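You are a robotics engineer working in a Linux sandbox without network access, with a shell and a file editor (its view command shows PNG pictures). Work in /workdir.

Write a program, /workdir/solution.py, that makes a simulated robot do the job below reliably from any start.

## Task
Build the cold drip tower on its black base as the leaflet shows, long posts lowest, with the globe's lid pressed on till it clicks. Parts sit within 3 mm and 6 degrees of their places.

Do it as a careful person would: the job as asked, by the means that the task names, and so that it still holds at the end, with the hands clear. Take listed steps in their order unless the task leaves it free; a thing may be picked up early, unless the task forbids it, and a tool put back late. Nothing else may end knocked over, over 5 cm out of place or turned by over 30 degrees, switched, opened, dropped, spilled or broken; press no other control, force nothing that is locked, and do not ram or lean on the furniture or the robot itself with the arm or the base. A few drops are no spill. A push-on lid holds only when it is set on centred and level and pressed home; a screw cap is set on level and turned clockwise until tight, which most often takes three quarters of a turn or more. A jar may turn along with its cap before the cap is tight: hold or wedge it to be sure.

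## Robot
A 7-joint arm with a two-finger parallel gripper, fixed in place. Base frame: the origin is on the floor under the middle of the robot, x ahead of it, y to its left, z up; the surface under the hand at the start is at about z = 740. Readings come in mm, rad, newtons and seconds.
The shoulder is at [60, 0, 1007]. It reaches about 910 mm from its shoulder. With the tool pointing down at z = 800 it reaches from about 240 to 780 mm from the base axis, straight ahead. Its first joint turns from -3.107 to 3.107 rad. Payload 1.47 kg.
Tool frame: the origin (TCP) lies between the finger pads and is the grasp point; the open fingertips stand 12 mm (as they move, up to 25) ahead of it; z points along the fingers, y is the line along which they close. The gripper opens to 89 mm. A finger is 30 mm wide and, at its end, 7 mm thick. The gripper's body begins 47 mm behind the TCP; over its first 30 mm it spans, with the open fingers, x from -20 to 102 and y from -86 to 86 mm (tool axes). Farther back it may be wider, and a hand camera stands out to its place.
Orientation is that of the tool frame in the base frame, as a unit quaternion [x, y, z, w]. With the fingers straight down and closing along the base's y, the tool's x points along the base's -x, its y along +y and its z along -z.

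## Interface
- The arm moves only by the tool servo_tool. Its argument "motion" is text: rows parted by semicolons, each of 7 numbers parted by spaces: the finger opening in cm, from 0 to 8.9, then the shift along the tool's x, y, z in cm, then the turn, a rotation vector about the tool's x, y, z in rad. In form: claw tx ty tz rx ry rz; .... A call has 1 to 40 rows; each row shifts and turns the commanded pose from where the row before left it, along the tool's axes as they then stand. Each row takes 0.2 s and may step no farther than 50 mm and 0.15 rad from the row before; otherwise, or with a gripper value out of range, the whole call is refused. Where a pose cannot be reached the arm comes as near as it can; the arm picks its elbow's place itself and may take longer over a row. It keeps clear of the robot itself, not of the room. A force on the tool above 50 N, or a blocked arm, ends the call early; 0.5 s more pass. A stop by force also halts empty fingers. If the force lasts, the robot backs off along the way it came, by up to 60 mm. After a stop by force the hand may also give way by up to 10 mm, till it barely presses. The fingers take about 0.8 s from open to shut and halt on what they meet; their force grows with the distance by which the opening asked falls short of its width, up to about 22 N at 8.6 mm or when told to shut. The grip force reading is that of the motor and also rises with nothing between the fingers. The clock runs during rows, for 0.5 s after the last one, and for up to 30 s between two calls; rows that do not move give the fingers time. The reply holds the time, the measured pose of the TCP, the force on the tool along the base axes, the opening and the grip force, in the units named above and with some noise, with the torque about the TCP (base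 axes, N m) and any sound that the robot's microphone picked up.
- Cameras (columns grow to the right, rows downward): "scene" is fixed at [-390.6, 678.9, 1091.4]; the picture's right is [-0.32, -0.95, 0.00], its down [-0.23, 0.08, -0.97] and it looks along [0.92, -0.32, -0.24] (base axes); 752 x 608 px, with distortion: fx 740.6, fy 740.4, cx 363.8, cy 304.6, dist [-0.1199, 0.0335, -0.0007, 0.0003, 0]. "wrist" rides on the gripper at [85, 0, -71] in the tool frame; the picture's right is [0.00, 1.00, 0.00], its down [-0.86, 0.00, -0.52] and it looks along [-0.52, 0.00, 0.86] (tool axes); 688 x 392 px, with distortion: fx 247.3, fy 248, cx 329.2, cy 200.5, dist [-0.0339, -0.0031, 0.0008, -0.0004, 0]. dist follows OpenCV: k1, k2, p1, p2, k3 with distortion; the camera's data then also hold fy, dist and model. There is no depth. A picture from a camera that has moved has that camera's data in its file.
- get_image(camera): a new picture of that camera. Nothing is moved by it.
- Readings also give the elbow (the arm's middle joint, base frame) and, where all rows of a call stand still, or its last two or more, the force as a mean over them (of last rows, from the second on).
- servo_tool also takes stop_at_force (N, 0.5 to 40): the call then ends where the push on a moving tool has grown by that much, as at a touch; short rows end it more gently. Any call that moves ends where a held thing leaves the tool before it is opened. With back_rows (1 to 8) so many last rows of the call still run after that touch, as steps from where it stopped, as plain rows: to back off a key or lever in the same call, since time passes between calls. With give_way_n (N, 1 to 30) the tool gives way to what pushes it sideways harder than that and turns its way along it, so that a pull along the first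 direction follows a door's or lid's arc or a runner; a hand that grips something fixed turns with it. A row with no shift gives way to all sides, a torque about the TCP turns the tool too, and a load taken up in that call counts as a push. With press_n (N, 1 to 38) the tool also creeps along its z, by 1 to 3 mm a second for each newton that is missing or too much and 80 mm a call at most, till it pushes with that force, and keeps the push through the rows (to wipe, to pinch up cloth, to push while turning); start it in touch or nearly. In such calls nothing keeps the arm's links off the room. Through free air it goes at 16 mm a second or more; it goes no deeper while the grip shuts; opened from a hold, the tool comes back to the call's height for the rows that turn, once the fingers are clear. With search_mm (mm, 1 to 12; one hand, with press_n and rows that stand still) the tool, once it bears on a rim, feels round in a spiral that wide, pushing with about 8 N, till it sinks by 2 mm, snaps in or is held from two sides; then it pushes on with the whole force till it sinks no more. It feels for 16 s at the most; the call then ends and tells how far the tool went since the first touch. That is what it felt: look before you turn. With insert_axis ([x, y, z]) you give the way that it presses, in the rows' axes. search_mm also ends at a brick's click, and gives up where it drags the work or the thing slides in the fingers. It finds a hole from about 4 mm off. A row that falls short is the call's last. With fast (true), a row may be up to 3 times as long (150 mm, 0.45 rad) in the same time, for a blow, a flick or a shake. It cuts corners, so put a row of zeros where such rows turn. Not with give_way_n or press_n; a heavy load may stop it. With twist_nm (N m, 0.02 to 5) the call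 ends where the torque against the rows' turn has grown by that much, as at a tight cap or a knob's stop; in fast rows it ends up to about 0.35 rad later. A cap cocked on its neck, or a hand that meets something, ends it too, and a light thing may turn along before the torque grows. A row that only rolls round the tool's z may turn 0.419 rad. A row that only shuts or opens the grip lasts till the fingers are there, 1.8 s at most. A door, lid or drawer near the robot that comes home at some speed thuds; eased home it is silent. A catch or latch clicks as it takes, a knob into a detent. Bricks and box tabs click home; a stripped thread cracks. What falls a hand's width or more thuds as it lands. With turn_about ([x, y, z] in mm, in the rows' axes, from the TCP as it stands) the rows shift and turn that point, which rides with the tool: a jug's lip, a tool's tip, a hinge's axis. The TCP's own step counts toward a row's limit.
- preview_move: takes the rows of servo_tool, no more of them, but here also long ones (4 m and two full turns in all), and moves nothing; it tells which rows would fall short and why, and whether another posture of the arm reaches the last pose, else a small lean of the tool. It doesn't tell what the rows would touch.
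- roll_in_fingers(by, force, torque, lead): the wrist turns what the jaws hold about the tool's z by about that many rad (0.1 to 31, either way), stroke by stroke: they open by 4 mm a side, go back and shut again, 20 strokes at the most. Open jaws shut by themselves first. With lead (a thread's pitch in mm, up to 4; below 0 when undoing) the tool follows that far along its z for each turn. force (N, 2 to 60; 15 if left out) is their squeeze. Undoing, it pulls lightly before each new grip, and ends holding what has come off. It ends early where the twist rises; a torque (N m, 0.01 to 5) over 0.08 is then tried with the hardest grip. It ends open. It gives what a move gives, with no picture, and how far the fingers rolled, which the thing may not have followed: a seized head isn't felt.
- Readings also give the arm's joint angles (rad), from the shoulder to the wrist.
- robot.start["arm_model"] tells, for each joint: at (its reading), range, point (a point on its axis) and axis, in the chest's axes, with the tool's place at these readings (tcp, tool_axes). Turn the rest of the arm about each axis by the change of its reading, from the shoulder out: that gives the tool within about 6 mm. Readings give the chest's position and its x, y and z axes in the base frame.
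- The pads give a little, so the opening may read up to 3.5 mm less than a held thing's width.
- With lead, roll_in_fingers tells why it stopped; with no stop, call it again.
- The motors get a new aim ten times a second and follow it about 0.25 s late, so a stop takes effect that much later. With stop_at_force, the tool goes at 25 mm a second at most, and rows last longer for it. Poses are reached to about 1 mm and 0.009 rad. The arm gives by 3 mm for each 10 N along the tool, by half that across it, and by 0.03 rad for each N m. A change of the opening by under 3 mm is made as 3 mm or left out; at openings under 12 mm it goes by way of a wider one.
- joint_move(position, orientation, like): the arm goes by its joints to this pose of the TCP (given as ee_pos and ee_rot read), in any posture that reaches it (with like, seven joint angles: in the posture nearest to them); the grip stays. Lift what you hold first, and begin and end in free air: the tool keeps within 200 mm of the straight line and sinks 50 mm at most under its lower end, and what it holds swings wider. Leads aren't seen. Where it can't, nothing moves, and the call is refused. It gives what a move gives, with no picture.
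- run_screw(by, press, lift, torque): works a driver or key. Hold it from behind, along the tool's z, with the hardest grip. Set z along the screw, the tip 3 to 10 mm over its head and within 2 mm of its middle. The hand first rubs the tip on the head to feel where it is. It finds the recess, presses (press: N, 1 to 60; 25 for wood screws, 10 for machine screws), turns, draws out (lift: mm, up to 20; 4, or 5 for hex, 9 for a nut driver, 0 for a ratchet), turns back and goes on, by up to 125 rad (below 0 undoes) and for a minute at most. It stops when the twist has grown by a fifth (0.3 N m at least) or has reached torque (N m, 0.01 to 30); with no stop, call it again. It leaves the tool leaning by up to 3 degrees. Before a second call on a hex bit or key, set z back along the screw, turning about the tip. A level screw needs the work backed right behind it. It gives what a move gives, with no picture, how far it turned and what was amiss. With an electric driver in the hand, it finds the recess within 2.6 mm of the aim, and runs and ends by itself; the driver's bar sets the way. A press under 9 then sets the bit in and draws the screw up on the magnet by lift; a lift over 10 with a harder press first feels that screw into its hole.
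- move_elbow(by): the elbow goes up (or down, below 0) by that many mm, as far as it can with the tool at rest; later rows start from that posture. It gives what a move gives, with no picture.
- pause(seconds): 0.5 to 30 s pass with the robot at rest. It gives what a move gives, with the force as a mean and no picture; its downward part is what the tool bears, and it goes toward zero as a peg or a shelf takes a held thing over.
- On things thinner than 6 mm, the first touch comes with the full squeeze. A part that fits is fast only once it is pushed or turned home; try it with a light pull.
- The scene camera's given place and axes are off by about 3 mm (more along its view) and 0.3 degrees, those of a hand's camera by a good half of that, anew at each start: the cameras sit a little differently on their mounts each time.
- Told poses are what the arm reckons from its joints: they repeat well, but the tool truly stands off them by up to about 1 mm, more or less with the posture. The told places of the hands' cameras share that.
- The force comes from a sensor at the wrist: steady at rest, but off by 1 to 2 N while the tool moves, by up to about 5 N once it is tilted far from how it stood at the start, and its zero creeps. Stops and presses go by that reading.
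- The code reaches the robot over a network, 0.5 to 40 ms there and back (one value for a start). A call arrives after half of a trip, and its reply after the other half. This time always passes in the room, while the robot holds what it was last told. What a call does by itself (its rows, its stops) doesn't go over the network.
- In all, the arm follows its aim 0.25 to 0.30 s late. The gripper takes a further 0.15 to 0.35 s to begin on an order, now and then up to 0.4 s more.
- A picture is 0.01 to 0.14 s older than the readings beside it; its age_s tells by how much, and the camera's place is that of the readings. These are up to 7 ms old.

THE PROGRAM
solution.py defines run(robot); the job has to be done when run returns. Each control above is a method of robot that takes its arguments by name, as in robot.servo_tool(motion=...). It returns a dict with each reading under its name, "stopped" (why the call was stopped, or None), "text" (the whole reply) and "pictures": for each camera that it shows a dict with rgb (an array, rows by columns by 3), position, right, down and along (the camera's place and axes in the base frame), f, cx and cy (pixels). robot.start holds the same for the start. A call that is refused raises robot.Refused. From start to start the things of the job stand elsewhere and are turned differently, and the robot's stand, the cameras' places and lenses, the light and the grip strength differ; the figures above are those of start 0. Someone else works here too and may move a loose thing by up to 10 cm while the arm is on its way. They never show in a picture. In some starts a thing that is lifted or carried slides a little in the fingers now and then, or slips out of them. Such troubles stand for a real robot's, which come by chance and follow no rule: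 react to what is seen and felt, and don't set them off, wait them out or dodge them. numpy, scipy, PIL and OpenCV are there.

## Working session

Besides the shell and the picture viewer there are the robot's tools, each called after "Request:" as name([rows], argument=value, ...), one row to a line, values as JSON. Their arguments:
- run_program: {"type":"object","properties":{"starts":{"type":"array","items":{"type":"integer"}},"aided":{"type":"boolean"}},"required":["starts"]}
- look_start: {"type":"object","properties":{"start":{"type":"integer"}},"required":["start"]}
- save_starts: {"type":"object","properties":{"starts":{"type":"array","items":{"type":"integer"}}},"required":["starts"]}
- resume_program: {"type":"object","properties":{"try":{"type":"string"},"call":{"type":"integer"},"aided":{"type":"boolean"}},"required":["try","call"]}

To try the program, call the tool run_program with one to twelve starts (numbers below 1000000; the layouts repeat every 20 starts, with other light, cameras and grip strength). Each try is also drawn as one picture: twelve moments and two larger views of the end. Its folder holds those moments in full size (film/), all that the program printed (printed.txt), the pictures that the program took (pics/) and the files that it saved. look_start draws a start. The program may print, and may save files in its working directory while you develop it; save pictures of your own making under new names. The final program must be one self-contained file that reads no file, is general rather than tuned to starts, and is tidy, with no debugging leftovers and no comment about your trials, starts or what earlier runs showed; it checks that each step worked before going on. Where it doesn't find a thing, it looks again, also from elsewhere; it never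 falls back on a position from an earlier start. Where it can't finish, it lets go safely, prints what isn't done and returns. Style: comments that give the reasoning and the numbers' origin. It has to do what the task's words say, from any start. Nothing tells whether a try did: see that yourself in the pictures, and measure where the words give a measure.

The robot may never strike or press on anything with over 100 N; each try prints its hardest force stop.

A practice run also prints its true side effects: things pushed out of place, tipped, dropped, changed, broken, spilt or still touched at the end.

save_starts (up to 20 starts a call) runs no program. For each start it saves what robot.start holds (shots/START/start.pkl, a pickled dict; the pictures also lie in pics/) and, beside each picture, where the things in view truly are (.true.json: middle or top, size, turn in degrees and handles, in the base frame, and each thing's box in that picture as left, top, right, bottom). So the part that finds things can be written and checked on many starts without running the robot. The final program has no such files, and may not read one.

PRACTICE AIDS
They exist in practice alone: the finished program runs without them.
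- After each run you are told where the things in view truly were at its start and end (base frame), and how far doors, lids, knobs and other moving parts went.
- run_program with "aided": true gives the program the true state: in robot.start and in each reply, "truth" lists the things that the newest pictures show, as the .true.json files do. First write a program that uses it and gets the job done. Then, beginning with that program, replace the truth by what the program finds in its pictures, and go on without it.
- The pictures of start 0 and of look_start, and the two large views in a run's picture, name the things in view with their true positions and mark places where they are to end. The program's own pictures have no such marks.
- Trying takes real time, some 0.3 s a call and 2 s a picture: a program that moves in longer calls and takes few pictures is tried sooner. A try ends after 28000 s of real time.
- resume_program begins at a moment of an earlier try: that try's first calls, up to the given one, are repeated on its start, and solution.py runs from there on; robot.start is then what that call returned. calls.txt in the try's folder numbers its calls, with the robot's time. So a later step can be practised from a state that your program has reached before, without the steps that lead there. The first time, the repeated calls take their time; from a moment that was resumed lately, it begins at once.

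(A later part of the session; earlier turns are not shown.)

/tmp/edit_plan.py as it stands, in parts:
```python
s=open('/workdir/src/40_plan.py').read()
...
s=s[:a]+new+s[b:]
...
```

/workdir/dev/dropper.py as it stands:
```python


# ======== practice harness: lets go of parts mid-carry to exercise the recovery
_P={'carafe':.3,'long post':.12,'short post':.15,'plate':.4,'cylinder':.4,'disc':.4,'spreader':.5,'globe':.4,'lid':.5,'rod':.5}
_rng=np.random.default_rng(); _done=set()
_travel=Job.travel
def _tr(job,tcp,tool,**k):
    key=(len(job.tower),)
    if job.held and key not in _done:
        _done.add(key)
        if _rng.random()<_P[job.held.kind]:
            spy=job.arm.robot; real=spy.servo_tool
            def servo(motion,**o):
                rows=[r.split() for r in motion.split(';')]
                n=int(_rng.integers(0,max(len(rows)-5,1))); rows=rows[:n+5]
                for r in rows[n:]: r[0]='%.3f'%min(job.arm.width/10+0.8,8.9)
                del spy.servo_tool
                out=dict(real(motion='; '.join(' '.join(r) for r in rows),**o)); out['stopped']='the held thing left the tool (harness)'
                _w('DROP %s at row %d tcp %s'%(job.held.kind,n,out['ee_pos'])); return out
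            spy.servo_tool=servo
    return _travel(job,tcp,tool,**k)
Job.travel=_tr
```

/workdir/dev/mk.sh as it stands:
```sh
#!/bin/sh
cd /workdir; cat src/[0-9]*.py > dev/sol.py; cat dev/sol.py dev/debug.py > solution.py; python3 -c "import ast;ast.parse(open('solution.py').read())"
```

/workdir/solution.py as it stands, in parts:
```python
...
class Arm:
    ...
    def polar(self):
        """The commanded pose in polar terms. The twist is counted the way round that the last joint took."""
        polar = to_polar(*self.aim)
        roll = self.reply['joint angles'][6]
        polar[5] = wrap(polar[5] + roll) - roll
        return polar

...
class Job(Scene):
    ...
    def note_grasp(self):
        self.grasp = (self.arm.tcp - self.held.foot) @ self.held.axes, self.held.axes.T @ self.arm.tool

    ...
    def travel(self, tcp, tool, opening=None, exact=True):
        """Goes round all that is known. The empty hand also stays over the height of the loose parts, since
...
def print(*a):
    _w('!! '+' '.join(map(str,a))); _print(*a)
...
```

Request:
run_program(starts=[220,221,222,223,224,225,226,231,232,233,234,235], aided=true)

```text
start 220: the program crashed; ended at 59 s after 30 calls; force stops 0; side effects: none; picture: runs/019_start220/film.png
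truly, at the start (base frame, mm): tower base middle [493.0, 339.0, 754.0], turned 66.0 degrees; small carafe middle [784.0, 105.0, 777.0], turned -47.0 degrees; long post middle [114.0, 545.0, 809.0], turned -45.0 degrees; long post middle [156.0, 588.0, 809.0], turned -45.0 degrees; long post middle [199.0, 630.0, 809.0], turned -45.0 degrees; tower plate middle [223.0, 389.0, 746.0], turned 11.0 degrees; short post middle [156.0, 503.0, 791.0], turned -45.0 degrees; short post middle [199.0, 545.0, 791.0], turned -45.0 degrees; short post middle [241.0, 588.0, 791.0], turned -45.0 degrees; tower plate middle [381.0, 544.0, 746.0], turned -108.0 degrees; grounds cylinder middle [314.0, 227.0, 777.0], turned -146.0 degrees; filter disc middle [678.0, 7.0, 757.0], turned 58.0 degrees; drip spreader middle [716.0, 277.0, 748.0], turned -22.0 degrees; water globe middle [672.0, 167.0, 788.0], turned -107.0 degrees; drip valve rod middle [711.0, 67.0, 794.0], turned -45.0 degrees; globe lid middle [572.0, 18.0, 749.0], turned 157.0 degrees
truly, at the end (base frame, mm): tower base middle [493.0, 339.0, 754.0], turned 66.0 degrees; small carafe middle [784.0, 105.0, 777.0], turned -47.0 degrees; long post middle [114.0, 545.0, 809.0], turned -45.0 degrees; long post middle [156.0, 588.0, 809.0], turned -45.0 degrees; long post middle [199.0, 630.0, 809.0], turned -45.0 degrees; tower plate middle [223.0, 389.0, 746.0], turned 11.0 degrees; short post middle [156.0, 503.0, 791.0], turned -45.0 degrees; short post middle [199.0, 545.0, 791.0], turned -45.0 degrees; short post middle [241.0, 588.0, 791.0], turned -45.0 degrees; tower plate middle [381.0, 544.0, 746.0], turned -108.0 degrees; grounds cylinder middle [314.0, 227.0, 777.0], turned -146.0 degrees; filter disc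 middle [678.0, 7.0, 757.0], turned 58.0 degrees; drip spreader middle [716.0, 277.0, 748.0], turned -22.0 degrees; water globe middle [672.0, 167.0, 788.0], turned -107.0 degrees; drip valve rod middle [711.0, 67.0, 794.0], turned -45.0 degrees; globe lid middle [572.0, 18.0, 749.0], turned 157.0 degrees
Traceback (most recent call last):
  File "solution.py", line 1902, in run
    try: _run(_Spy(robot))
         ~~~~^^^^^^^^^^^^^
  File "solution.py", line 1844, in run
    job.build()
    ~~~~~~~~~^^
  File "solution.py", line 1817, in build
    self.work_on()
    ~~~~~~~~~~~~^^
  File "solution.py", line 1810, in work_on
    return self.carry_out(thing, stance, place)
           ~~~~~~~~~~~~~~^^^^^^^^^^^^^^^^^^^^^^
  File "solution.py", line 1780, in carry_out
    self.pick(thing, stance)
    ~~~~~~~~~^^^^^^^^^^^^^^^
  File "solution.py", line 1527, in pick
    self.travel(stance.tcp + back, stance.tool, stance.opening)
    ~~~~~~~~~~~^^^^^^^^^^^^^^^^^^^^^^^^^^^^^^^^^^^^^^^^^^^^^^^^
TypeError: _tr() takes 3 positional arguments but 4 were given

start 221: the program crashed; ended at 56 s after 29 calls; force stops 0; side effects: none; picture: runs/019_start221/film.png
truly, at the start (base frame, mm): tower base middle [381.0, 323.0, 754.0], turned -21.0 degrees; small carafe middle [645.0, 200.0, 777.0], turned 82.0 degrees; long post middle [78.0, 581.0, 809.0], turned -45.0 degrees; long post middle [121.0, 623.0, 809.0], turned -45.0 degrees; long post middle [163.0, 665.0, 809.0], turned -45.0 degrees; tower plate middle [168.0, 421.0, 746.0], turned 44.0 degrees; short post middle [121.0, 538.0, 791.0], turned -45.0 degrees; short post middle [163.0, 581.0, 791.0], turned -45.0 degrees; short post middle [206.0, 623.0, 791.0], turned -45.0 degrees; tower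 plate middle [383.0, 657.0, 746.0], turned -25.0 degrees; grounds cylinder middle [555.0, 411.0, 777.0], turned 48.0 degrees; filter disc middle [539.0, 55.0, 757.0], turned 60.0 degrees; drip spreader middle [732.0, 128.0, 748.0], turned -49.0 degrees; water globe middle [580.0, 291.0, 801.0], turned -45.0 degrees; drip valve rod middle [675.0, 103.0, 794.0], turned -45.0 degrees; globe lid middle [478.0, 116.0, 749.0], turned 21.0 degrees
truly, at the end (base frame, mm): tower base middle [381.0, 323.0, 754.0], turned -21.0 degrees; small carafe middle [645.0, 200.0, 777.0], turned 82.0 degrees; long post middle [78.0, 581.0, 809.0], turned -45.0 degrees; long post middle [121.0, 623.0, 809.0], turned -45.0 degrees; long post middle [163.0, 665.0, 809.0], turned -45.0 degrees; tower plate middle [168.0, 421.0, 746.0], turned 44.0 degrees; short post middle [121.0, 538.0, 791.0], turned -45.0 degrees; short post middle [163.0, 581.0, 791.0], turned -45.0 degrees; short post middle [206.0, 623.0, 791.0], turned -45.0 degrees; tower plate middle [383.0, 657.0, 746.0], turned -25.0 degrees; grounds cylinder middle [555.0, 411.0, 777.0], turned 48.0 degrees; filter disc middle [539.0, 55.0, 757.0], turned 60.0 degrees; drip spreader middle [732.0, 128.0, 748.0], turned -49.0 degrees; water globe middle [580.0, 291.0, 801.0], turned -45.0 degrees; drip valve rod middle [675.0, 103.0, 794.0], turned -45.0 degrees; globe lid middle [478.0, 116.0, 749.0], turned 21.0 degrees
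Traceback (most recent call last):
  File "solution.py", line 1902, in run
    try: _run(_Spy(robot))
         ~~~~^^^^^^^^^^^^^
  File "solution.py", line 1844, in run
    job.build()
    ~~~~~~~~~^^
  File "solution.py", line 1817, in build
    self.work_on()
    ~~~~~~~~~~~~^^
  File "solution.py", line 1810, in work_on
    return self.carry_out(thing, stance, place)
           ~~~~~~~~~~~~~~^^^^^^^^^^^^^^^^^^^^^^
  File "solution.py", line 1780, in carry_out
    self.pick(thing, stance)
    ~~~~~~~~~^^^^^^^^^^^^^^^
  File "solution.py", line 1527, in pick
    self.travel(stance.tcp + back, stance.tool, stance.opening)
    ~~~~~~~~~~~^^^^^^^^^^^^^^^^^^^^^^^^^^^^^^^^^^^^^^^^^^^^^^^^
TypeError: _tr() takes 3 positional arguments but 4 were given

start 222: the program crashed; ended at 61 s after 31 calls; force stops 0; side effects: none; picture: runs/019_start222/film.png
truly, at the start (base frame, mm): tower base middle [492.0, 409.0, 754.0], turned -57.0 degrees; small carafe middle [805.0, 229.0, 777.0], turned -110.0 degrees; long post middle [149.0, 581.0, 809.0], turned -45.0 degrees; long post middle [192.0, 623.0, 809.0], turned -45.0 degrees; long post middle [234.0, 665.0, 809.0], turned -45.0 degrees; tower plate middle [268.0, 332.0, 746.0], turned 150.0 degrees; short post middle [192.0, 538.0, 791.0], turned -45.0 degrees; short post middle [234.0, 581.0, 791.0], turned -45.0 degrees; short post middle [276.0, 623.0, 791.0], turned -45.0 degrees; tower plate middle [420.0, 625.0, 746.0], turned -39.0 degrees; grounds cylinder middle [572.0, 23.0, 777.0], turned 97.0 degrees; filter disc middle [395.0, 234.0, 757.0], turned -120.0 degrees; drip spreader middle [710.0, 37.0, 748.0], turned 88.0 degrees; water globe middle [658.0, 160.0, 788.0], turned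 97.0 degrees; drip valve rod middle [746.0, 103.0, 794.0], turned -45.0 degrees; globe lid middle [496.0, 110.0, 749.0], turned -124.0 degrees
truly, at the end (base frame, mm): tower base middle [492.0, 409.0, 754.0], turned -57.0 degrees; small carafe middle [805.0, 229.0, 777.0], turned -110.0 degrees; long post middle [149.0, 581.0, 809.0], turned -45.0 degrees; long post middle [192.0, 623.0, 809.0], turned -45.0 degrees; long post middle [234.0, 665.0, 809.0], turned -45.0 degrees; tower plate middle [268.0, 332.0, 746.0], turned 150.0 degrees; short post middle [192.0, 538.0, 791.0], turned -45.0 degrees; short post middle [234.0, 581.0, 791.0], turned -45.0 degrees; short post middle [276.0, 623.0, 791.0], turned -45.0 degrees; tower plate middle [420.0, 625.0, 746.0], turned -39.0 degrees; grounds cylinder middle [572.0, 23.0, 777.0], turned 97.0 degrees; filter disc middle [395.0, 234.0, 757.0], turned -120.0 degrees; drip spreader middle [710.0, 37.0, 748.0], turned 88.0 degrees; water globe middle [658.0, 160.0, 788.0], turned 97.0 degrees; drip valve rod middle [746.0, 103.0, 794.0], turned -45.0 degrees; globe lid middle [496.0, 110.0, 749.0], turned -124.0 degrees
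Traceback (most recent call last):
  File "solution.py", line 1902, in run
    try: _run(_Spy(robot))
         ~~~~^^^^^^^^^^^^^
  File "solution.py", line 1844, in run
    job.build()
    ~~~~~~~~~^^
  File "solution.py", line 1817, in build
    self.work_on()
    ~~~~~~~~~~~~^^
  File "solution.py", line 1810, in work_on
    return self.carry_out(thing, stance, place)
           ~~~~~~~~~~~~~~^^^^^^^^^^^^^^^^^^^^^^
  File "solution.py", line 1780, in carry_out
    self.pick(thing, stance)
    ~~~~~~~~~^^^^^^^^^^^^^^^
  File "solution.py", line 1527, in pick
    self.travel(stance.tcp + back, stance.tool, stance.opening)
    ~~~~~~~~~~~^^^^^^^^^^^^^^^^^^^^^^^^^^^^^^^^^^^^^^^^^^^^^^^^
TypeError: _tr() takes 3 positional arguments but 4 were given

start 223: the program crashed; ended at 88 s after 37 calls; force stops 0; side effects: none; picture: runs/019_start223/film.png
truly, at the start (base frame, mm): tower base middle [408.0, 207.0, 754.0], turned -170.0 degrees; small carafe middle [792.0, 85.0, 777.0], turned 23.0 degrees; long post middle [149.0, 510.0, 809.0], turned -45.0 degrees; long post middle [192.0, 552.0, 809.0], turned -45.0 degrees; long post middle [234.0, 595.0, 809.0], turned -45.0 degrees; tower plate middle [291.0, 398.0, 746.0], turned 32.0 degrees; short post middle [192.0, 467.0, 791.0], turned -45.0 degrees; short post middle [234.0, 510.0, 791.0], turned -45.0 degrees; short post middle [276.0, 552.0, 791.0], turned -45.0 degrees; tower plate middle [482.0, 471.0, 746.0], turned 54.0 degrees; grounds cylinder middle [557.0, 295.0, 777.0], turned -103.0 degrees; filter disc middle [500.0, 74.0, 757.0], turned -117.0 degrees; drip spreader middle [588.0, -53.0, 748.0], turned 85.0 degrees; water globe middle [655.0, 54.0, 778.0], turned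 -31.0 degrees; drip valve rod middle [746.0, 32.0, 794.0], turned -45.0 degrees; globe lid middle [768.0, -24.0, 749.0], turned -120.0 degrees
truly, at the end (base frame, mm): tower base middle [408.0, 207.0, 754.0], turned -170.0 degrees; small carafe middle [792.0, 85.0, 777.0], turned 23.0 degrees; long post middle [149.0, 510.0, 809.0], turned -45.0 degrees; long post middle [192.0, 552.0, 809.0], turned -45.0 degrees; long post middle [234.0, 595.0, 809.0], turned -45.0 degrees; tower plate middle [291.0, 398.0, 746.0], turned 32.0 degrees; short post middle [192.0, 467.0, 791.0], turned -45.0 degrees; short post middle [234.0, 510.0, 791.0], turned -45.0 degrees; short post middle [276.0, 552.0, 791.0], turned -45.0 degrees; tower plate middle [482.0, 471.0, 746.0], turned 54.0 degrees; grounds cylinder middle [557.0, 295.0, 777.0], turned -103.0 degrees; filter disc middle [500.0, 74.0, 757.0], turned -117.0 degrees; drip spreader middle [588.0, -53.0, 748.0], turned 85.0 degrees; water globe middle [655.0, 54.0, 778.0], turned -31.0 degrees; drip valve rod middle [746.0, 32.0, 794.0], turned -45.0 degrees; globe lid middle [768.0, -24.0, 749.0], turned -120.0 degrees
Traceback (most recent call last):
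  File "solution.py", line 1902, in run
    try: _run(_Spy(robot))
         ~~~~^^^^^^^^^^^^^
  File "solution.py", line 1844, in run
    job.build()
    ~~~~~~~~~^^
  File "solution.py", line 1817, in build
    self.work_on()
    ~~~~~~~~~~~~^^
  File "solution.py", line 1810, in work_on
    return self.carry_out(thing, stance, place)
           ~~~~~~~~~~~~~~^^^^^^^^^^^^^^^^^^^^^^
  File "solution.py", line 1780, in carry_out
    self.pick(thing, stance)
    ~~~~~~~~~^^^^^^^^^^^^^^^
  File "solution.py", line 1527, in pick
    self.travel(stance.tcp + back, stance.tool, stance.opening)
    ~~~~~~~~~~~^^^^^^^^^^^^^^^^^^^^^^^^^^^^^^^^^^^^^^^^^^^^^^^^
TypeError: _tr() takes 3 positional arguments but 4 were given

start 224: the program crashed; ended at 150 s after 60 calls; force stops 0; side effects: none; picture: runs/019_start224/film.png
truly, at the start (base frame, mm): tower base middle [534.0, 232.0, 754.0], turned -60.0 degrees; small carafe middle [823.0, -110.0, 777.0], turned 65.0 degrees; long post middle [184.0, 475.0, 809.0], turned -45.0 degrees; long post middle [227.0, 517.0, 809.0], turned -45.0 degrees; long post middle [269.0, 559.0, 809.0], turned -45.0 degrees; tower plate middle [362.0, 338.0, 746.0], turned -47.0 degrees; short post middle [227.0, 432.0, 791.0], turned -45.0 degrees; short post middle [269.0, 475.0, 791.0], turned -45.0 degrees; short post middle [312.0, 517.0, 791.0], turned -45.0 degrees; tower plate middle [511.0, 553.0, 746.0], turned 7.0 degrees; grounds cylinder middle [623.0, 121.0, 783.0], turned -45.0 degrees; filter disc middle [864.0, 5.0, 757.0], turned 174.0 degrees; drip spreader middle [457.0, 107.0, 748.0], turned -138.0 degrees; water globe middle [607.0, 405.0, 788.0], turned -76.0 degrees; drip valve rod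 middle [782.0, -3.0, 794.0], turned -45.0 degrees; globe lid middle [530.0, 19.0, 749.0], turned 156.0 degrees
truly, at the end (base frame, mm): tower base middle [534.0, 232.0, 754.0], turned -60.0 degrees; small carafe middle [823.0, -110.0, 777.0], turned 65.0 degrees; long post middle [184.0, 475.0, 809.0], turned -45.0 degrees; long post middle [227.0, 517.0, 809.0], turned -45.0 degrees; long post middle [269.0, 559.0, 809.0], turned -45.0 degrees; tower plate middle [362.0, 338.0, 746.0], turned -47.0 degrees; short post middle [227.0, 432.0, 791.0], turned -45.0 degrees; short post middle [269.0, 475.0, 791.0], turned -45.0 degrees; short post middle [312.0, 517.0, 791.0], turned -45.0 degrees; tower plate middle [511.0, 553.0, 746.0], turned 7.0 degrees; grounds cylinder middle [623.0, 121.0, 783.0], turned -45.0 degrees; filter disc middle [864.0, 5.0, 757.0], turned 174.0 degrees; drip spreader middle [457.0, 107.0, 748.0], turned -138.0 degrees; water globe middle [607.0, 405.0, 788.0], turned -76.0 degrees; drip valve rod middle [782.0, -3.0, 794.0], turned -45.0 degrees; globe lid middle [530.0, 19.0, 749.0], turned 156.0 degrees
Traceback (most recent call last):
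  File "solution.py", line 1902, in run
    try: _run(_Spy(robot))
         ~~~~^^^^^^^^^^^^^
  File "solution.py", line 1844, in run
    job.build()
    ~~~~~~~~~^^
  File "solution.py", line 1817, in build
    self.work_on()
    ~~~~~~~~~~~~^^
  File "solution.py", line 1810, in work_on
    return self.carry_out(thing, stance, place)
           ~~~~~~~~~~~~~~^^^^^^^^^^^^^^^^^^^^^^
  File "solution.py", line 1780, in carry_out
    self.pick(thing, stance)
    ~~~~~~~~~^^^^^^^^^^^^^^^
  File "solution.py", line 1527, in pick
    self.travel(stance.tcp + back, stance.tool, stance.opening)
    ~~~~~~~~~~~^^^^^^^^^^^^^^^^^^^^^^^^^^^^^^^^^^^^^^^^^^^^^^^^
TypeError: _tr() takes 3 positional arguments but 4 were given

start 225: the program crashed; ended at 59 s after 30 calls; force stops 0; side effects: none; picture: runs/019_start225/film.png
truly, at the start (base frame, mm): tower base middle [565.0, 12.0, 754.0], turned 18.0 degrees; small carafe middle [425.0, -195.0, 777.0], turned -15.0 degrees; long post middle [416.0, 455.0, 809.0], turned -90.0 degrees; long post middle [476.0, 455.0, 809.0], turned -90.0 degrees; long post middle [536.0, 455.0, 809.0], turned -90.0 degrees; tower plate middle [433.0, 224.0, 746.0], turned -75.0 degrees; short post middle [416.0, 395.0, 791.0], turned -90.0 degrees; short post middle [476.0, 395.0, 791.0], turned -90.0 degrees; short post middle [536.0, 395.0, 791.0], turned -90.0 degrees; tower plate middle [667.0, 252.0, 746.0], turned -39.0 degrees; grounds cylinder middle [387.0, -297.0, 777.0], turned 42.0 degrees; filter disc middle [415.0, -44.0, 757.0], turned 44.0 degrees; drip spreader middle [605.0, -395.0, 748.0], turned -35.0 degrees; water globe middle [550.0, 209.0, 788.0], turned -119.0 degrees; drip valve rod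 middle [500.0, -305.0, 794.0], turned -90.0 degrees; globe lid middle [367.0, 40.0, 749.0], turned 174.0 degrees
truly, at the end (base frame, mm): tower base middle [565.0, 12.0, 754.0], turned 18.0 degrees; small carafe middle [425.0, -195.0, 777.0], turned -15.0 degrees; long post middle [416.0, 455.0, 809.0], turned -90.0 degrees; long post middle [476.0, 455.0, 809.0], turned -90.0 degrees; long post middle [536.0, 455.0, 809.0], turned -90.0 degrees; tower plate middle [433.0, 224.0, 746.0], turned -75.0 degrees; short post middle [416.0, 395.0, 791.0], turned -90.0 degrees; short post middle [476.0, 395.0, 791.0], turned -90.0 degrees; short post middle [536.0, 395.0, 791.0], turned -90.0 degrees; tower plate middle [667.0, 252.0, 746.0], turned -39.0 degrees; grounds cylinder middle [387.0, -297.0, 777.0], turned 42.0 degrees; filter disc middle [415.0, -44.0, 757.0], turned 44.0 degrees; drip spreader middle [605.0, -395.0, 748.0], turned -35.0 degrees; water globe middle [550.0, 209.0, 788.0], turned -119.0 degrees; drip valve rod middle [500.0, -305.0, 794.0], turned -90.0 degrees; globe lid middle [367.0, 40.0, 749.0], turned 174.0 degrees
Traceback (most recent call last):
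  File "solution.py", line 1902, in run
    try: _run(_Spy(robot))
         ~~~~^^^^^^^^^^^^^
  File "solution.py", line 1844, in run
    job.build()
    ~~~~~~~~~^^
  File "solution.py", line 1817, in build
    self.work_on()
    ~~~~~~~~~~~~^^
  File "solution.py", line 1810, in work_on
    return self.carry_out(thing, stance, place)
           ~~~~~~~~~~~~~~^^^^^^^^^^^^^^^^^^^^^^
  File "solution.py", line 1780, in carry_out
    self.pick(thing, stance)
    ~~~~~~~~~^^^^^^^^^^^^^^^
  File "solution.py", line 1527, in pick
    self.travel(stance.tcp + back, stance.tool, stance.opening)
    ~~~~~~~~~~~^^^^^^^^^^^^^^^^^^^^^^^^^^^^^^^^^^^^^^^^^^^^^^^^
TypeError: _tr() takes 3 positional arguments but 4 were given

start 226: the program crashed; ended at 58 s after 29 calls; force stops 0; side effects: none; picture: runs/019_start226/film.png
truly, at the start (base frame, mm): tower base middle [526.0, -2.0, 754.0], turned -94.0 degrees; small carafe middle [589.0, -257.0, 777.0], turned 106.0 degrees; long post middle [466.0, 405.0, 809.0], turned -90.0 degrees; long post middle [526.0, 405.0, 809.0], turned -90.0 degrees; long post middle [586.0, 405.0, 809.0], turned -90.0 degrees; tower plate middle [456.0, 218.0, 746.0], turned -72.0 degrees; short post middle [466.0, 345.0, 791.0], turned -90.0 degrees; short post middle [526.0, 345.0, 791.0], turned -90.0 degrees; short post middle [586.0, 345.0, 791.0], turned -90.0 degrees; tower plate middle [725.0, 179.0, 746.0], turned -17.0 degrees; grounds cylinder middle [665.0, -49.0, 777.0], turned -94.0 degrees; filter disc middle [481.0, -336.0, 757.0], turned -127.0 degrees; drip spreader middle [650.0, -434.0, 748.0], turned 100.0 degrees; water globe middle [349.0, -165.0, 788.0], turned -37.0 degrees; drip valve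 rod middle [550.0, -355.0, 794.0], turned -90.0 degrees; globe lid middle [376.0, -16.0, 749.0], turned 27.0 degrees
truly, at the end (base frame, mm): tower base middle [526.0, -2.0, 754.0], turned -94.0 degrees; small carafe middle [589.0, -257.0, 777.0], turned 106.0 degrees; long post middle [466.0, 405.0, 809.0], turned -90.0 degrees; long post middle [526.0, 405.0, 809.0], turned -90.0 degrees; long post middle [586.0, 405.0, 809.0], turned -90.0 degrees; tower plate middle [456.0, 218.0, 746.0], turned -72.0 degrees; short post middle [466.0, 345.0, 791.0], turned -90.0 degrees; short post middle [526.0, 345.0, 791.0], turned -90.0 degrees; short post middle [586.0, 345.0, 791.0], turned -90.0 degrees; tower plate middle [725.0, 179.0, 746.0], turned -17.0 degrees; grounds cylinder middle [665.0, -49.0, 777.0], turned -94.0 degrees; filter disc middle [481.0, -336.0, 757.0], turned -127.0 degrees; drip spreader middle [650.0, -434.0, 748.0], turned 100.0 degrees; water globe middle [349.0, -165.0, 788.0], turned -37.0 degrees; drip valve rod middle [550.0, -355.0, 794.0], turned -90.0 degrees; globe lid middle [376.0, -16.0, 749.0], turned 27.0 degrees
Traceback (most recent call last):
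  File "solution.py", line 1902, in run
    try: _run(_Spy(robot))
         ~~~~^^^^^^^^^^^^^
  File "solution.py", line 1844, in run
    job.build()
    ~~~~~~~~~^^
  File "solution.py", line 1817, in build
    self.work_on()
    ~~~~~~~~~~~~^^
  File "solution.py", line 1810, in work_on
    return self.carry_out(thing, stance, place)
           ~~~~~~~~~~~~~~^^^^^^^^^^^^^^^^^^^^^^
  File "solution.py", line 1780, in carry_out
    self.pick(thing, stance)
    ~~~~~~~~~^^^^^^^^^^^^^^^
  File "solution.py", line 1527, in pick
    self.travel(stance.tcp + back, stance.tool, stance.opening)
    ~~~~~~~~~~~^^^^^^^^^^^^^^^^^^^^^^^^^^^^^^^^^^^^^^^^^^^^^^^^
TypeError: _tr() takes 3 positional arguments but 4 were given

start 231: the program crashed; ended at 56 s after 29 calls; force stops 0; side effects: none; picture: runs/019_start231/film.png
truly, at the start (base frame, mm): tower base middle [376.0, 337.0, 754.0], turned 9.0 degrees; small carafe middle [585.0, 159.0, 777.0], turned 145.0 degrees; long post middle [114.0, 616.0, 809.0], turned -45.0 degrees; long post middle [156.0, 658.0, 809.0], turned -45.0 degrees; long post middle [199.0, 701.0, 809.0], turned -45.0 degrees; tower plate middle [215.0, 475.0, 746.0], turned -37.0 degrees; short post middle [156.0, 573.0, 791.0], turned -45.0 degrees; short post middle [199.0, 616.0, 791.0], turned -45.0 degrees; short post middle [241.0, 658.0, 791.0], turned -45.0 degrees; tower plate middle [494.0, 570.0, 746.0], turned 133.0 degrees; grounds cylinder middle [715.0, 261.0, 777.0], turned -17.0 degrees; filter disc middle [590.0, 388.0, 757.0], turned 5.0 degrees; drip spreader middle [715.0, 14.0, 748.0], turned -168.0 degrees; water globe middle [484.0, 505.0, 800.0], turned 86.0 degrees; drip valve rod middle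 [711.0, 138.0, 794.0], turned -45.0 degrees; globe lid middle [413.0, 150.0, 749.0], turned 145.0 degrees
truly, at the end (base frame, mm): tower base middle [376.0, 337.0, 754.0], turned 9.0 degrees; small carafe middle [585.0, 159.0, 777.0], turned 145.0 degrees; long post middle [114.0, 616.0, 809.0], turned -45.0 degrees; long post middle [156.0, 658.0, 809.0], turned -45.0 degrees; long post middle [199.0, 701.0, 809.0], turned -45.0 degrees; tower plate middle [215.0, 475.0, 746.0], turned -37.0 degrees; short post middle [156.0, 573.0, 791.0], turned -45.0 degrees; short post middle [199.0, 616.0, 791.0], turned -45.0 degrees; short post middle [241.0, 658.0, 791.0], turned -45.0 degrees; tower plate middle [494.0, 570.0, 746.0], turned 133.0 degrees; grounds cylinder middle [715.0, 261.0, 777.0], turned -17.0 degrees; filter disc middle [590.0, 388.0, 757.0], turned 5.0 degrees; drip spreader middle [715.0, 14.0, 748.0], turned -168.0 degrees; water globe middle [484.0, 505.0, 800.0], turned 86.0 degrees; drip valve rod middle [711.0, 138.0, 794.0], turned -45.0 degrees; globe lid middle [413.0, 150.0, 749.0], turned 145.0 degrees
Traceback (most recent call last):
  File "solution.py", line 1902, in run
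    try: _run(_Spy(robot))
         ~~~~^^^^^^^^^^^^^
  File "solution.py", line 1844, in run
    job.build()
    ~~~~~~~~~^^
  File "solution.py", line 1817, in build
    self.work_on()
    ~~~~~~~~~~~~^^
  File "solution.py", line 1810, in work_on
    return self.carry_out(thing, stance, place)
           ~~~~~~~~~~~~~~^^^^^^^^^^^^^^^^^^^^^^
  File "solution.py", line 1780, in carry_out
    self.pick(thing, stance)
    ~~~~~~~~~^^^^^^^^^^^^^^^
  File "solution.py", line 1527, in pick
    self.travel(stance.tcp + back, stance.tool, stance.opening)
    ~~~~~~~~~~~^^^^^^^^^^^^^^^^^^^^^^^^^^^^^^^^^^^^^^^^^^^^^^^^
TypeError: _tr() takes 3 positional arguments but 4 were given

start 232: the program crashed; ended at 87 s after 37 calls; force stops 0; side effects: none; picture: runs/019_start232/film.png
truly, at the start (base frame, mm): tower base middle [420.0, 305.0, 754.0], turned 158.0 degrees; small carafe middle [535.0, 162.0, 777.0], turned -55.0 degrees; long post middle [149.0, 581.0, 809.0], turned -45.0 degrees; long post middle [192.0, 623.0, 809.0], turned -45.0 degrees; long post middle [234.0, 665.0, 809.0], turned -45.0 degrees; tower plate middle [300.0, 479.0, 746.0], turned 142.0 degrees; short post middle [192.0, 538.0, 791.0], turned -45.0 degrees; short post middle [234.0, 581.0, 791.0], turned -45.0 degrees; short post middle [276.0, 623.0, 791.0], turned -45.0 degrees; tower plate middle [511.0, 580.0, 746.0], turned -64.0 degrees; grounds cylinder middle [806.0, 20.0, 777.0], turned -77.0 degrees; filter disc middle [652.0, -10.0, 757.0], turned -146.0 degrees; drip spreader middle [625.0, 87.0, 748.0], turned -37.0 degrees; water globe middle [629.0, 82.0, 790.0], turned -141.0 degrees; drip valve rod middle [746.0, 103.0, 794.0], turned -45.0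 degrees; globe lid middle [562.0, 19.0, 749.0], turned 138.0 degrees
truly, at the end (base frame, mm): tower base middle [420.0, 305.0, 754.0], turned 158.0 degrees; small carafe middle [535.0, 162.0, 777.0], turned -55.0 degrees; long post middle [149.0, 581.0, 809.0], turned -45.0 degrees; long post middle [192.0, 623.0, 809.0], turned -45.0 degrees; long post middle [234.0, 665.0, 809.0], turned -45.0 degrees; tower plate middle [300.0, 479.0, 746.0], turned 142.0 degrees; short post middle [192.0, 538.0, 791.0], turned -45.0 degrees; short post middle [234.0, 581.0, 791.0], turned -45.0 degrees; short post middle [276.0, 623.0, 791.0], turned -45.0 degrees; tower plate middle [511.0, 580.0, 746.0], turned -64.0 degrees; grounds cylinder middle [806.0, 20.0, 777.0], turned -77.0 degrees; filter disc middle [652.0, -10.0, 757.0], turned -146.0 degrees; drip spreader middle [625.0, 87.0, 748.0], turned -37.0 degrees; water globe middle [629.0, 82.0, 790.0], turned -141.0 degrees; drip valve rod middle [746.0, 103.0, 794.0], turned -45.0 degrees; globe lid middle [562.0, 19.0, 749.0], turned 138.0 degrees
Traceback (most recent call last):
  File "solution.py", line 1902, in run
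    try: _run(_Spy(robot))
         ~~~~^^^^^^^^^^^^^
  File "solution.py", line 1844, in run
    job.build()
    ~~~~~~~~~^^
  File "solution.py", line 1817, in build
    self.work_on()
    ~~~~~~~~~~~~^^
  File "solution.py", line 1802, in work_on
    return self.search()
           ~~~~~~~~~~~^^
  File "solution.py", line 1514, in search
    return self.carry_out(*move)
           ~~~~~~~~~~~~~~^^^^^^^
  File "solution.py", line 1780, in carry_out
    self.pick(thing, stance)
    ~~~~~~~~~^^^^^^^^^^^^^^^
  File "solution.py", line 1527, in pick
    self.travel(stance.tcp + back, stance.tool, stance.opening)
    ~~~~~~~~~~~^^^^^^^^^^^^^^^^^^^^^^^^^^^^^^^^^^^^^^^^^^^^^^^^
TypeError: _tr() takes 3 positional arguments but 4 were given

start 233: the program crashed; ended at 82 s after 37 calls; force stops 0; side effects: none; picture: runs/019_start233/film.png
truly, at the start (base frame, mm): tower base middle [490.0, 271.0, 754.0], turned -45.0 degrees; small carafe middle [569.0, 51.0, 777.0], turned 15.0 degrees; long post middle [184.0, 475.0, 809.0], turned -45.0 degrees; long post middle [227.0, 517.0, 809.0], turned -45.0 degrees; long post middle [269.0, 559.0, 809.0], turned -45.0 degrees; tower plate middle [279.0, 209.0, 746.0], turned 49.0 degrees; short post middle [227.0, 432.0, 791.0], turned -45.0 degrees; short post middle [269.0, 475.0, 791.0], turned -45.0 degrees; short post middle [312.0, 517.0, 791.0], turned -45.0 degrees; tower plate middle [511.0, 605.0, 746.0], turned 20.0 degrees; grounds cylinder middle [796.0, 144.0, 768.0], turned 49.0 degrees; filter disc middle [612.0, -40.0, 757.0], turned 14.0 degrees; drip spreader middle [700.0, 16.0, 748.0], turned 174.0 degrees; water globe middle [353.0, 119.0, 788.0], turned -75.0 degrees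; drip valve rod middle [782.0, -3.0, 794.0], turned -45.0 degrees; globe lid middle [655.0, 255.0, 749.0], turned -24.0 degrees
truly, at the end (base frame, mm): tower base middle [490.0, 271.0, 754.0], turned -45.0 degrees; small carafe middle [569.0, 51.0, 777.0], turned 15.0 degrees; long post middle [184.0, 475.0, 809.0], turned -45.0 degrees; long post middle [227.0, 517.0, 809.0], turned -45.0 degrees; long post middle [269.0, 559.0, 809.0], turned -45.0 degrees; tower plate middle [279.0, 209.0, 746.0], turned 49.0 degrees; short post middle [227.0, 432.0, 791.0], turned -45.0 degrees; short post middle [269.0, 475.0, 791.0], turned -45.0 degrees; short post middle [312.0, 517.0, 791.0], turned -45.0 degrees; tower plate middle [511.0, 605.0, 746.0], turned 20.0 degrees; grounds cylinder middle [796.0, 144.0, 768.0], turned 49.0 degrees; filter disc middle [612.0, -40.0, 757.0], turned 14.0 degrees; drip spreader middle [700.0, 16.0, 748.0], turned 174.0 degrees; water globe middle [353.0, 119.0, 788.0], turned -75.0 degrees; drip valve rod middle [782.0, -3.0, 794.0], turned -45.0 degrees; globe lid middle [655.0, 255.0, 749.0], turned -24.0 degrees
Traceback (most recent call last):
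  File "solution.py", line 1902, in run
    try: _run(_Spy(robot))
         ~~~~^^^^^^^^^^^^^
  File "solution.py", line 1844, in run
    job.build()
    ~~~~~~~~~^^
  File "solution.py", line 1817, in build
    self.work_on()
    ~~~~~~~~~~~~^^
  File "solution.py", line 1810, in work_on
    return self.carry_out(thing, stance, place)
           ~~~~~~~~~~~~~~^^^^^^^^^^^^^^^^^^^^^^
  File "solution.py", line 1780, in carry_out
    self.pick(thing, stance)
    ~~~~~~~~~^^^^^^^^^^^^^^^
  File "solution.py", line 1527, in pick
    self.travel(stance.tcp + back, stance.tool, stance.opening)
    ~~~~~~~~~~~^^^^^^^^^^^^^^^^^^^^^^^^^^^^^^^^^^^^^^^^^^^^^^^^
TypeError: _tr() takes 3 positional arguments but 4 were given

start 234: the program crashed; ended at 57 s after 29 calls; force stops 0; side effects: none; picture: runs/019_start234/film.png
truly, at the start (base frame, mm): tower base middle [433.0, 285.0, 754.0], turned -40.0 degrees; small carafe middle [668.0, 174.0, 777.0], turned 52.0 degrees; long post middle [114.0, 545.0, 809.0], turned -45.0 degrees; long post middle [156.0, 588.0, 809.0], turned -45.0 degrees; long post middle [199.0, 630.0, 809.0], turned -45.0 degrees; tower plate middle [221.0, 389.0, 746.0], turned 34.0 degrees; short post middle [156.0, 503.0, 791.0], turned -45.0 degrees; short post middle [199.0, 545.0, 791.0], turned -45.0 degrees; short post middle [241.0, 588.0, 791.0], turned -45.0 degrees; tower plate middle [460.0, 514.0, 746.0], turned -46.0 degrees; grounds cylinder middle [812.0, 182.0, 777.0], turned 152.0 degrees; filter disc middle [393.0, 72.0, 757.0], turned -45.0 degrees; drip spreader middle [593.0, -8.0, 748.0], turned -162.0 degrees; water globe middle [616.0, 255.0, 801.0], turned -45.0 degrees; drip valve rod middle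 [711.0, 67.0, 794.0], turned -45.0 degrees; globe lid middle [510.0, 96.0, 749.0], turned -154.0 degrees
truly, at the end (base frame, mm): tower base middle [433.0, 285.0, 754.0], turned -40.0 degrees; small carafe middle [668.0, 174.0, 777.0], turned 52.0 degrees; long post middle [114.0, 545.0, 809.0], turned -45.0 degrees; long post middle [156.0, 588.0, 809.0], turned -45.0 degrees; long post middle [199.0, 630.0, 809.0], turned -45.0 degrees; tower plate middle [221.0, 389.0, 746.0], turned 34.0 degrees; short post middle [156.0, 503.0, 791.0], turned -45.0 degrees; short post middle [199.0, 545.0, 791.0], turned -45.0 degrees; short post middle [241.0, 588.0, 791.0], turned -45.0 degrees; tower plate middle [460.0, 514.0, 746.0], turned -46.0 degrees; grounds cylinder middle [812.0, 182.0, 777.0], turned 152.0 degrees; filter disc middle [393.0, 72.0, 757.0], turned -45.0 degrees; drip spreader middle [593.0, -8.0, 748.0], turned -162.0 degrees; water globe middle [616.0, 255.0, 801.0], turned -45.0 degrees; drip valve rod middle [711.0, 67.0, 794.0], turned -45.0 degrees; globe lid middle [510.0, 96.0, 749.0], turned -154.0 degrees
Traceback (most recent call last):
  File "solution.py", line 1902, in run
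    try: _run(_Spy(robot))
         ~~~~^^^^^^^^^^^^^
  File "solution.py", line 1844, in run
    job.build()
    ~~~~~~~~~^^
  File "solution.py", line 1817, in build
    self.work_on()
    ~~~~~~~~~~~~^^
  File "solution.py", line 1810, in work_on
    return self.carry_out(thing, stance, place)
           ~~~~~~~~~~~~~~^^^^^^^^^^^^^^^^^^^^^^
  File "solution.py", line 1780, in carry_out
    self.pick(thing, stance)
    ~~~~~~~~~^^^^^^^^^^^^^^^
  File "solution.py", line 1527, in pick
    self.travel(stance.tcp + back, stance.tool, stance.opening)
    ~~~~~~~~~~~^^^^^^^^^^^^^^^^^^^^^^^^^^^^^^^^^^^^^^^^^^^^^^^^
TypeError: _tr() takes 3 positional arguments but 4 were given

start 235: the program crashed; ended at 58 s after 29 calls; force stops 0; side effects: none; picture: runs/019_start235/film.png
truly, at the start (base frame, mm): tower base middle [469.0, 47.0, 754.0], turned -5.0 degrees; small carafe middle [511.0, -223.0, 777.0], turned -35.0 degrees; long post middle [416.0, 455.0, 809.0], turned -90.0 degrees; long post middle [476.0, 455.0, 809.0], turned -90.0 degrees; long post middle [536.0, 455.0, 809.0], turned -90.0 degrees; tower plate middle [435.0, 265.0, 746.0], turned 98.0 degrees; short post middle [416.0, 395.0, 791.0], turned -90.0 degrees; short post middle [476.0, 395.0, 791.0], turned -90.0 degrees; short post middle [536.0, 395.0, 791.0], turned -90.0 degrees; tower plate middle [641.0, 254.0, 746.0], turned 98.0 degrees; grounds cylinder middle [311.0, 51.0, 777.0], turned -79.0 degrees; filter disc middle [352.0, -101.0, 757.0], turned 143.0 degrees; drip spreader middle [624.0, -319.0, 748.0], turned 85.0 degrees; water globe middle [633.0, -19.0, 788.0], turned -29.0 degrees; drip valve rod middle [500.0, -305.0, 794.0], turned -90.0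 degrees; globe lid middle [659.0, -188.0, 749.0], turned -170.0 degrees
truly, at the end (base frame, mm): tower base middle [469.0, 47.0, 754.0], turned -5.0 degrees; small carafe middle [511.0, -223.0, 777.0], turned -35.0 degrees; long post middle [416.0, 455.0, 809.0], turned -90.0 degrees; long post middle [476.0, 455.0, 809.0], turned -90.0 degrees; long post middle [536.0, 455.0, 809.0], turned -90.0 degrees; tower plate middle [435.0, 265.0, 746.0], turned 98.0 degrees; short post middle [416.0, 395.0, 791.0], turned -90.0 degrees; short post middle [476.0, 395.0, 791.0], turned -90.0 degrees; short post middle [536.0, 395.0, 791.0], turned -90.0 degrees; tower plate middle [641.0, 254.0, 746.0], turned 98.0 degrees; grounds cylinder middle [311.0, 51.0, 777.0], turned -79.0 degrees; filter disc middle [352.0, -101.0, 757.0], turned 143.0 degrees; drip spreader middle [624.0, -319.0, 748.0], turned 85.0 degrees; water globe middle [633.0, -19.0, 788.0], turned -29.0 degrees; drip valve rod middle [500.0, -305.0, 794.0], turned -90.0 degrees; globe lid middle [659.0, -188.0, 749.0], turned -170.0 degrees
Traceback (most recent call last):
  File "solution.py", line 1902, in run
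    try: _run(_Spy(robot))
         ~~~~^^^^^^^^^^^^^
  File "solution.py", line 1844, in run
    job.build()
    ~~~~~~~~~^^
  File "solution.py", line 1817, in build
    self.work_on()
    ~~~~~~~~~~~~^^
  File "solution.py", line 1810, in work_on
    return self.carry_out(thing, stance, place)
           ~~~~~~~~~~~~~~^^^^^^^^^^^^^^^^^^^^^^
  File "solution.py", line 1780, in carry_out
    self.pick(thing, stance)
    ~~~~~~~~~^^^^^^^^^^^^^^^
  File "solution.py", line 1527, in pick
    self.travel(stance.tcp + back, stance.tool, stance.opening)
    ~~~~~~~~~~~^^^^^^^^^^^^^^^^^^^^^^^^^^^^^^^^^^^^^^^^^^^^^^^^
TypeError: _tr() takes 3 positional arguments but 4 were given
```

```bash
cd /workdir; rm -rf runs/019_*; sed -i 's/def _tr(job,tcp,tool,\*\*k):/def _tr(job,tcp,tool,*a,**k):/; s/return _travel(job,tcp,tool,\*\*k)/return _travel(job,tcp,tool,*a,**k)/' dev/dropper.py; sh dev/mk.sh; cat dev/dropper.py >> solution.py; python3 - <<'EOF'
import runpy,numpy as np
g=runpy.run_path('/workdir/solution.py')
class R:
    Refused=Exception
    start=dict(ee_pos=[476.7,93.2,1076.5],ee_rot=[0.001,1,0.002,-0.001],width=18,elbow=[113,-121,1290]); start['joint angles']=[0]*7
    def servo_tool(s,motion): print(motion[:60],'...',motion[-60:],motion.count(';')); return dict(s.start,stopped=None)
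import os; os.chdir('/tmp')
job=g['Job'](g['_Spy'](R())); job.held=g['Thing']('lid',[476,93,1050]); job.note_grasp()
for i in range(6):
    job.held=g['Thing']('lid',[476,93,1050]); job.tower=[g['Thing']('base',[500,300,740])]*i
    try: job.travel(np.array([500,-200,1000.]),job.arm.tool,30)
    except Exception as e: print(repr(e))
EOF
```

```text
3.00000 0.00000 0.00000 0.00000 -0.00000 0.00000 0.00000; 3. ... 3; 3.00000 0.63050 0.03600 0.15382 -0.00001 -0.00001 0.12823 39
Trouble('while on the way: the arm fell short')
3.00000 0.00000 0.00000 0.00000 -0.00000 0.00000 0.00000; 3. ... 3; 3.00000 0.63050 0.03600 0.15382 -0.00001 -0.00001 0.12823 39
Trouble('while on the way: the arm fell short')
3.00000 0.00000 0.00000 0.00000 -0.00000 0.00000 0.00000; 3. ... 823; 2.600 0.54430 0.30836 0.15378 -0.00000 -0.00001 0.12823 35
Trouble('the lid slipped out of the fingers while on the way')
3.00000 0.00000 0.00000 0.00000 -0.00000 0.00000 0.00000; 3. ... 823; 2.600 0.62078 0.10761 0.15381 -0.00000 -0.00001 0.12823 38
Trouble('the lid slipped out of the fingers while on the way')
3.00000 0.00000 0.00000 0.00000 -0.00000 0.00000 0.00000; 3. ... 3; 3.00000 0.63050 0.03600 0.15382 -0.00001 -0.00001 0.12823 39
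Trouble('while on the way: the arm fell short')
3.00000 0.00000 0.00000 0.00000 -0.00000 0.00000 0.00000; 3. ... 3; 2.600 -0.58541 -0.07270 0.15360 -0.00000 -0.00001 0.12823 11
Trouble('the lid slipped out of the fingers while on the way')
```

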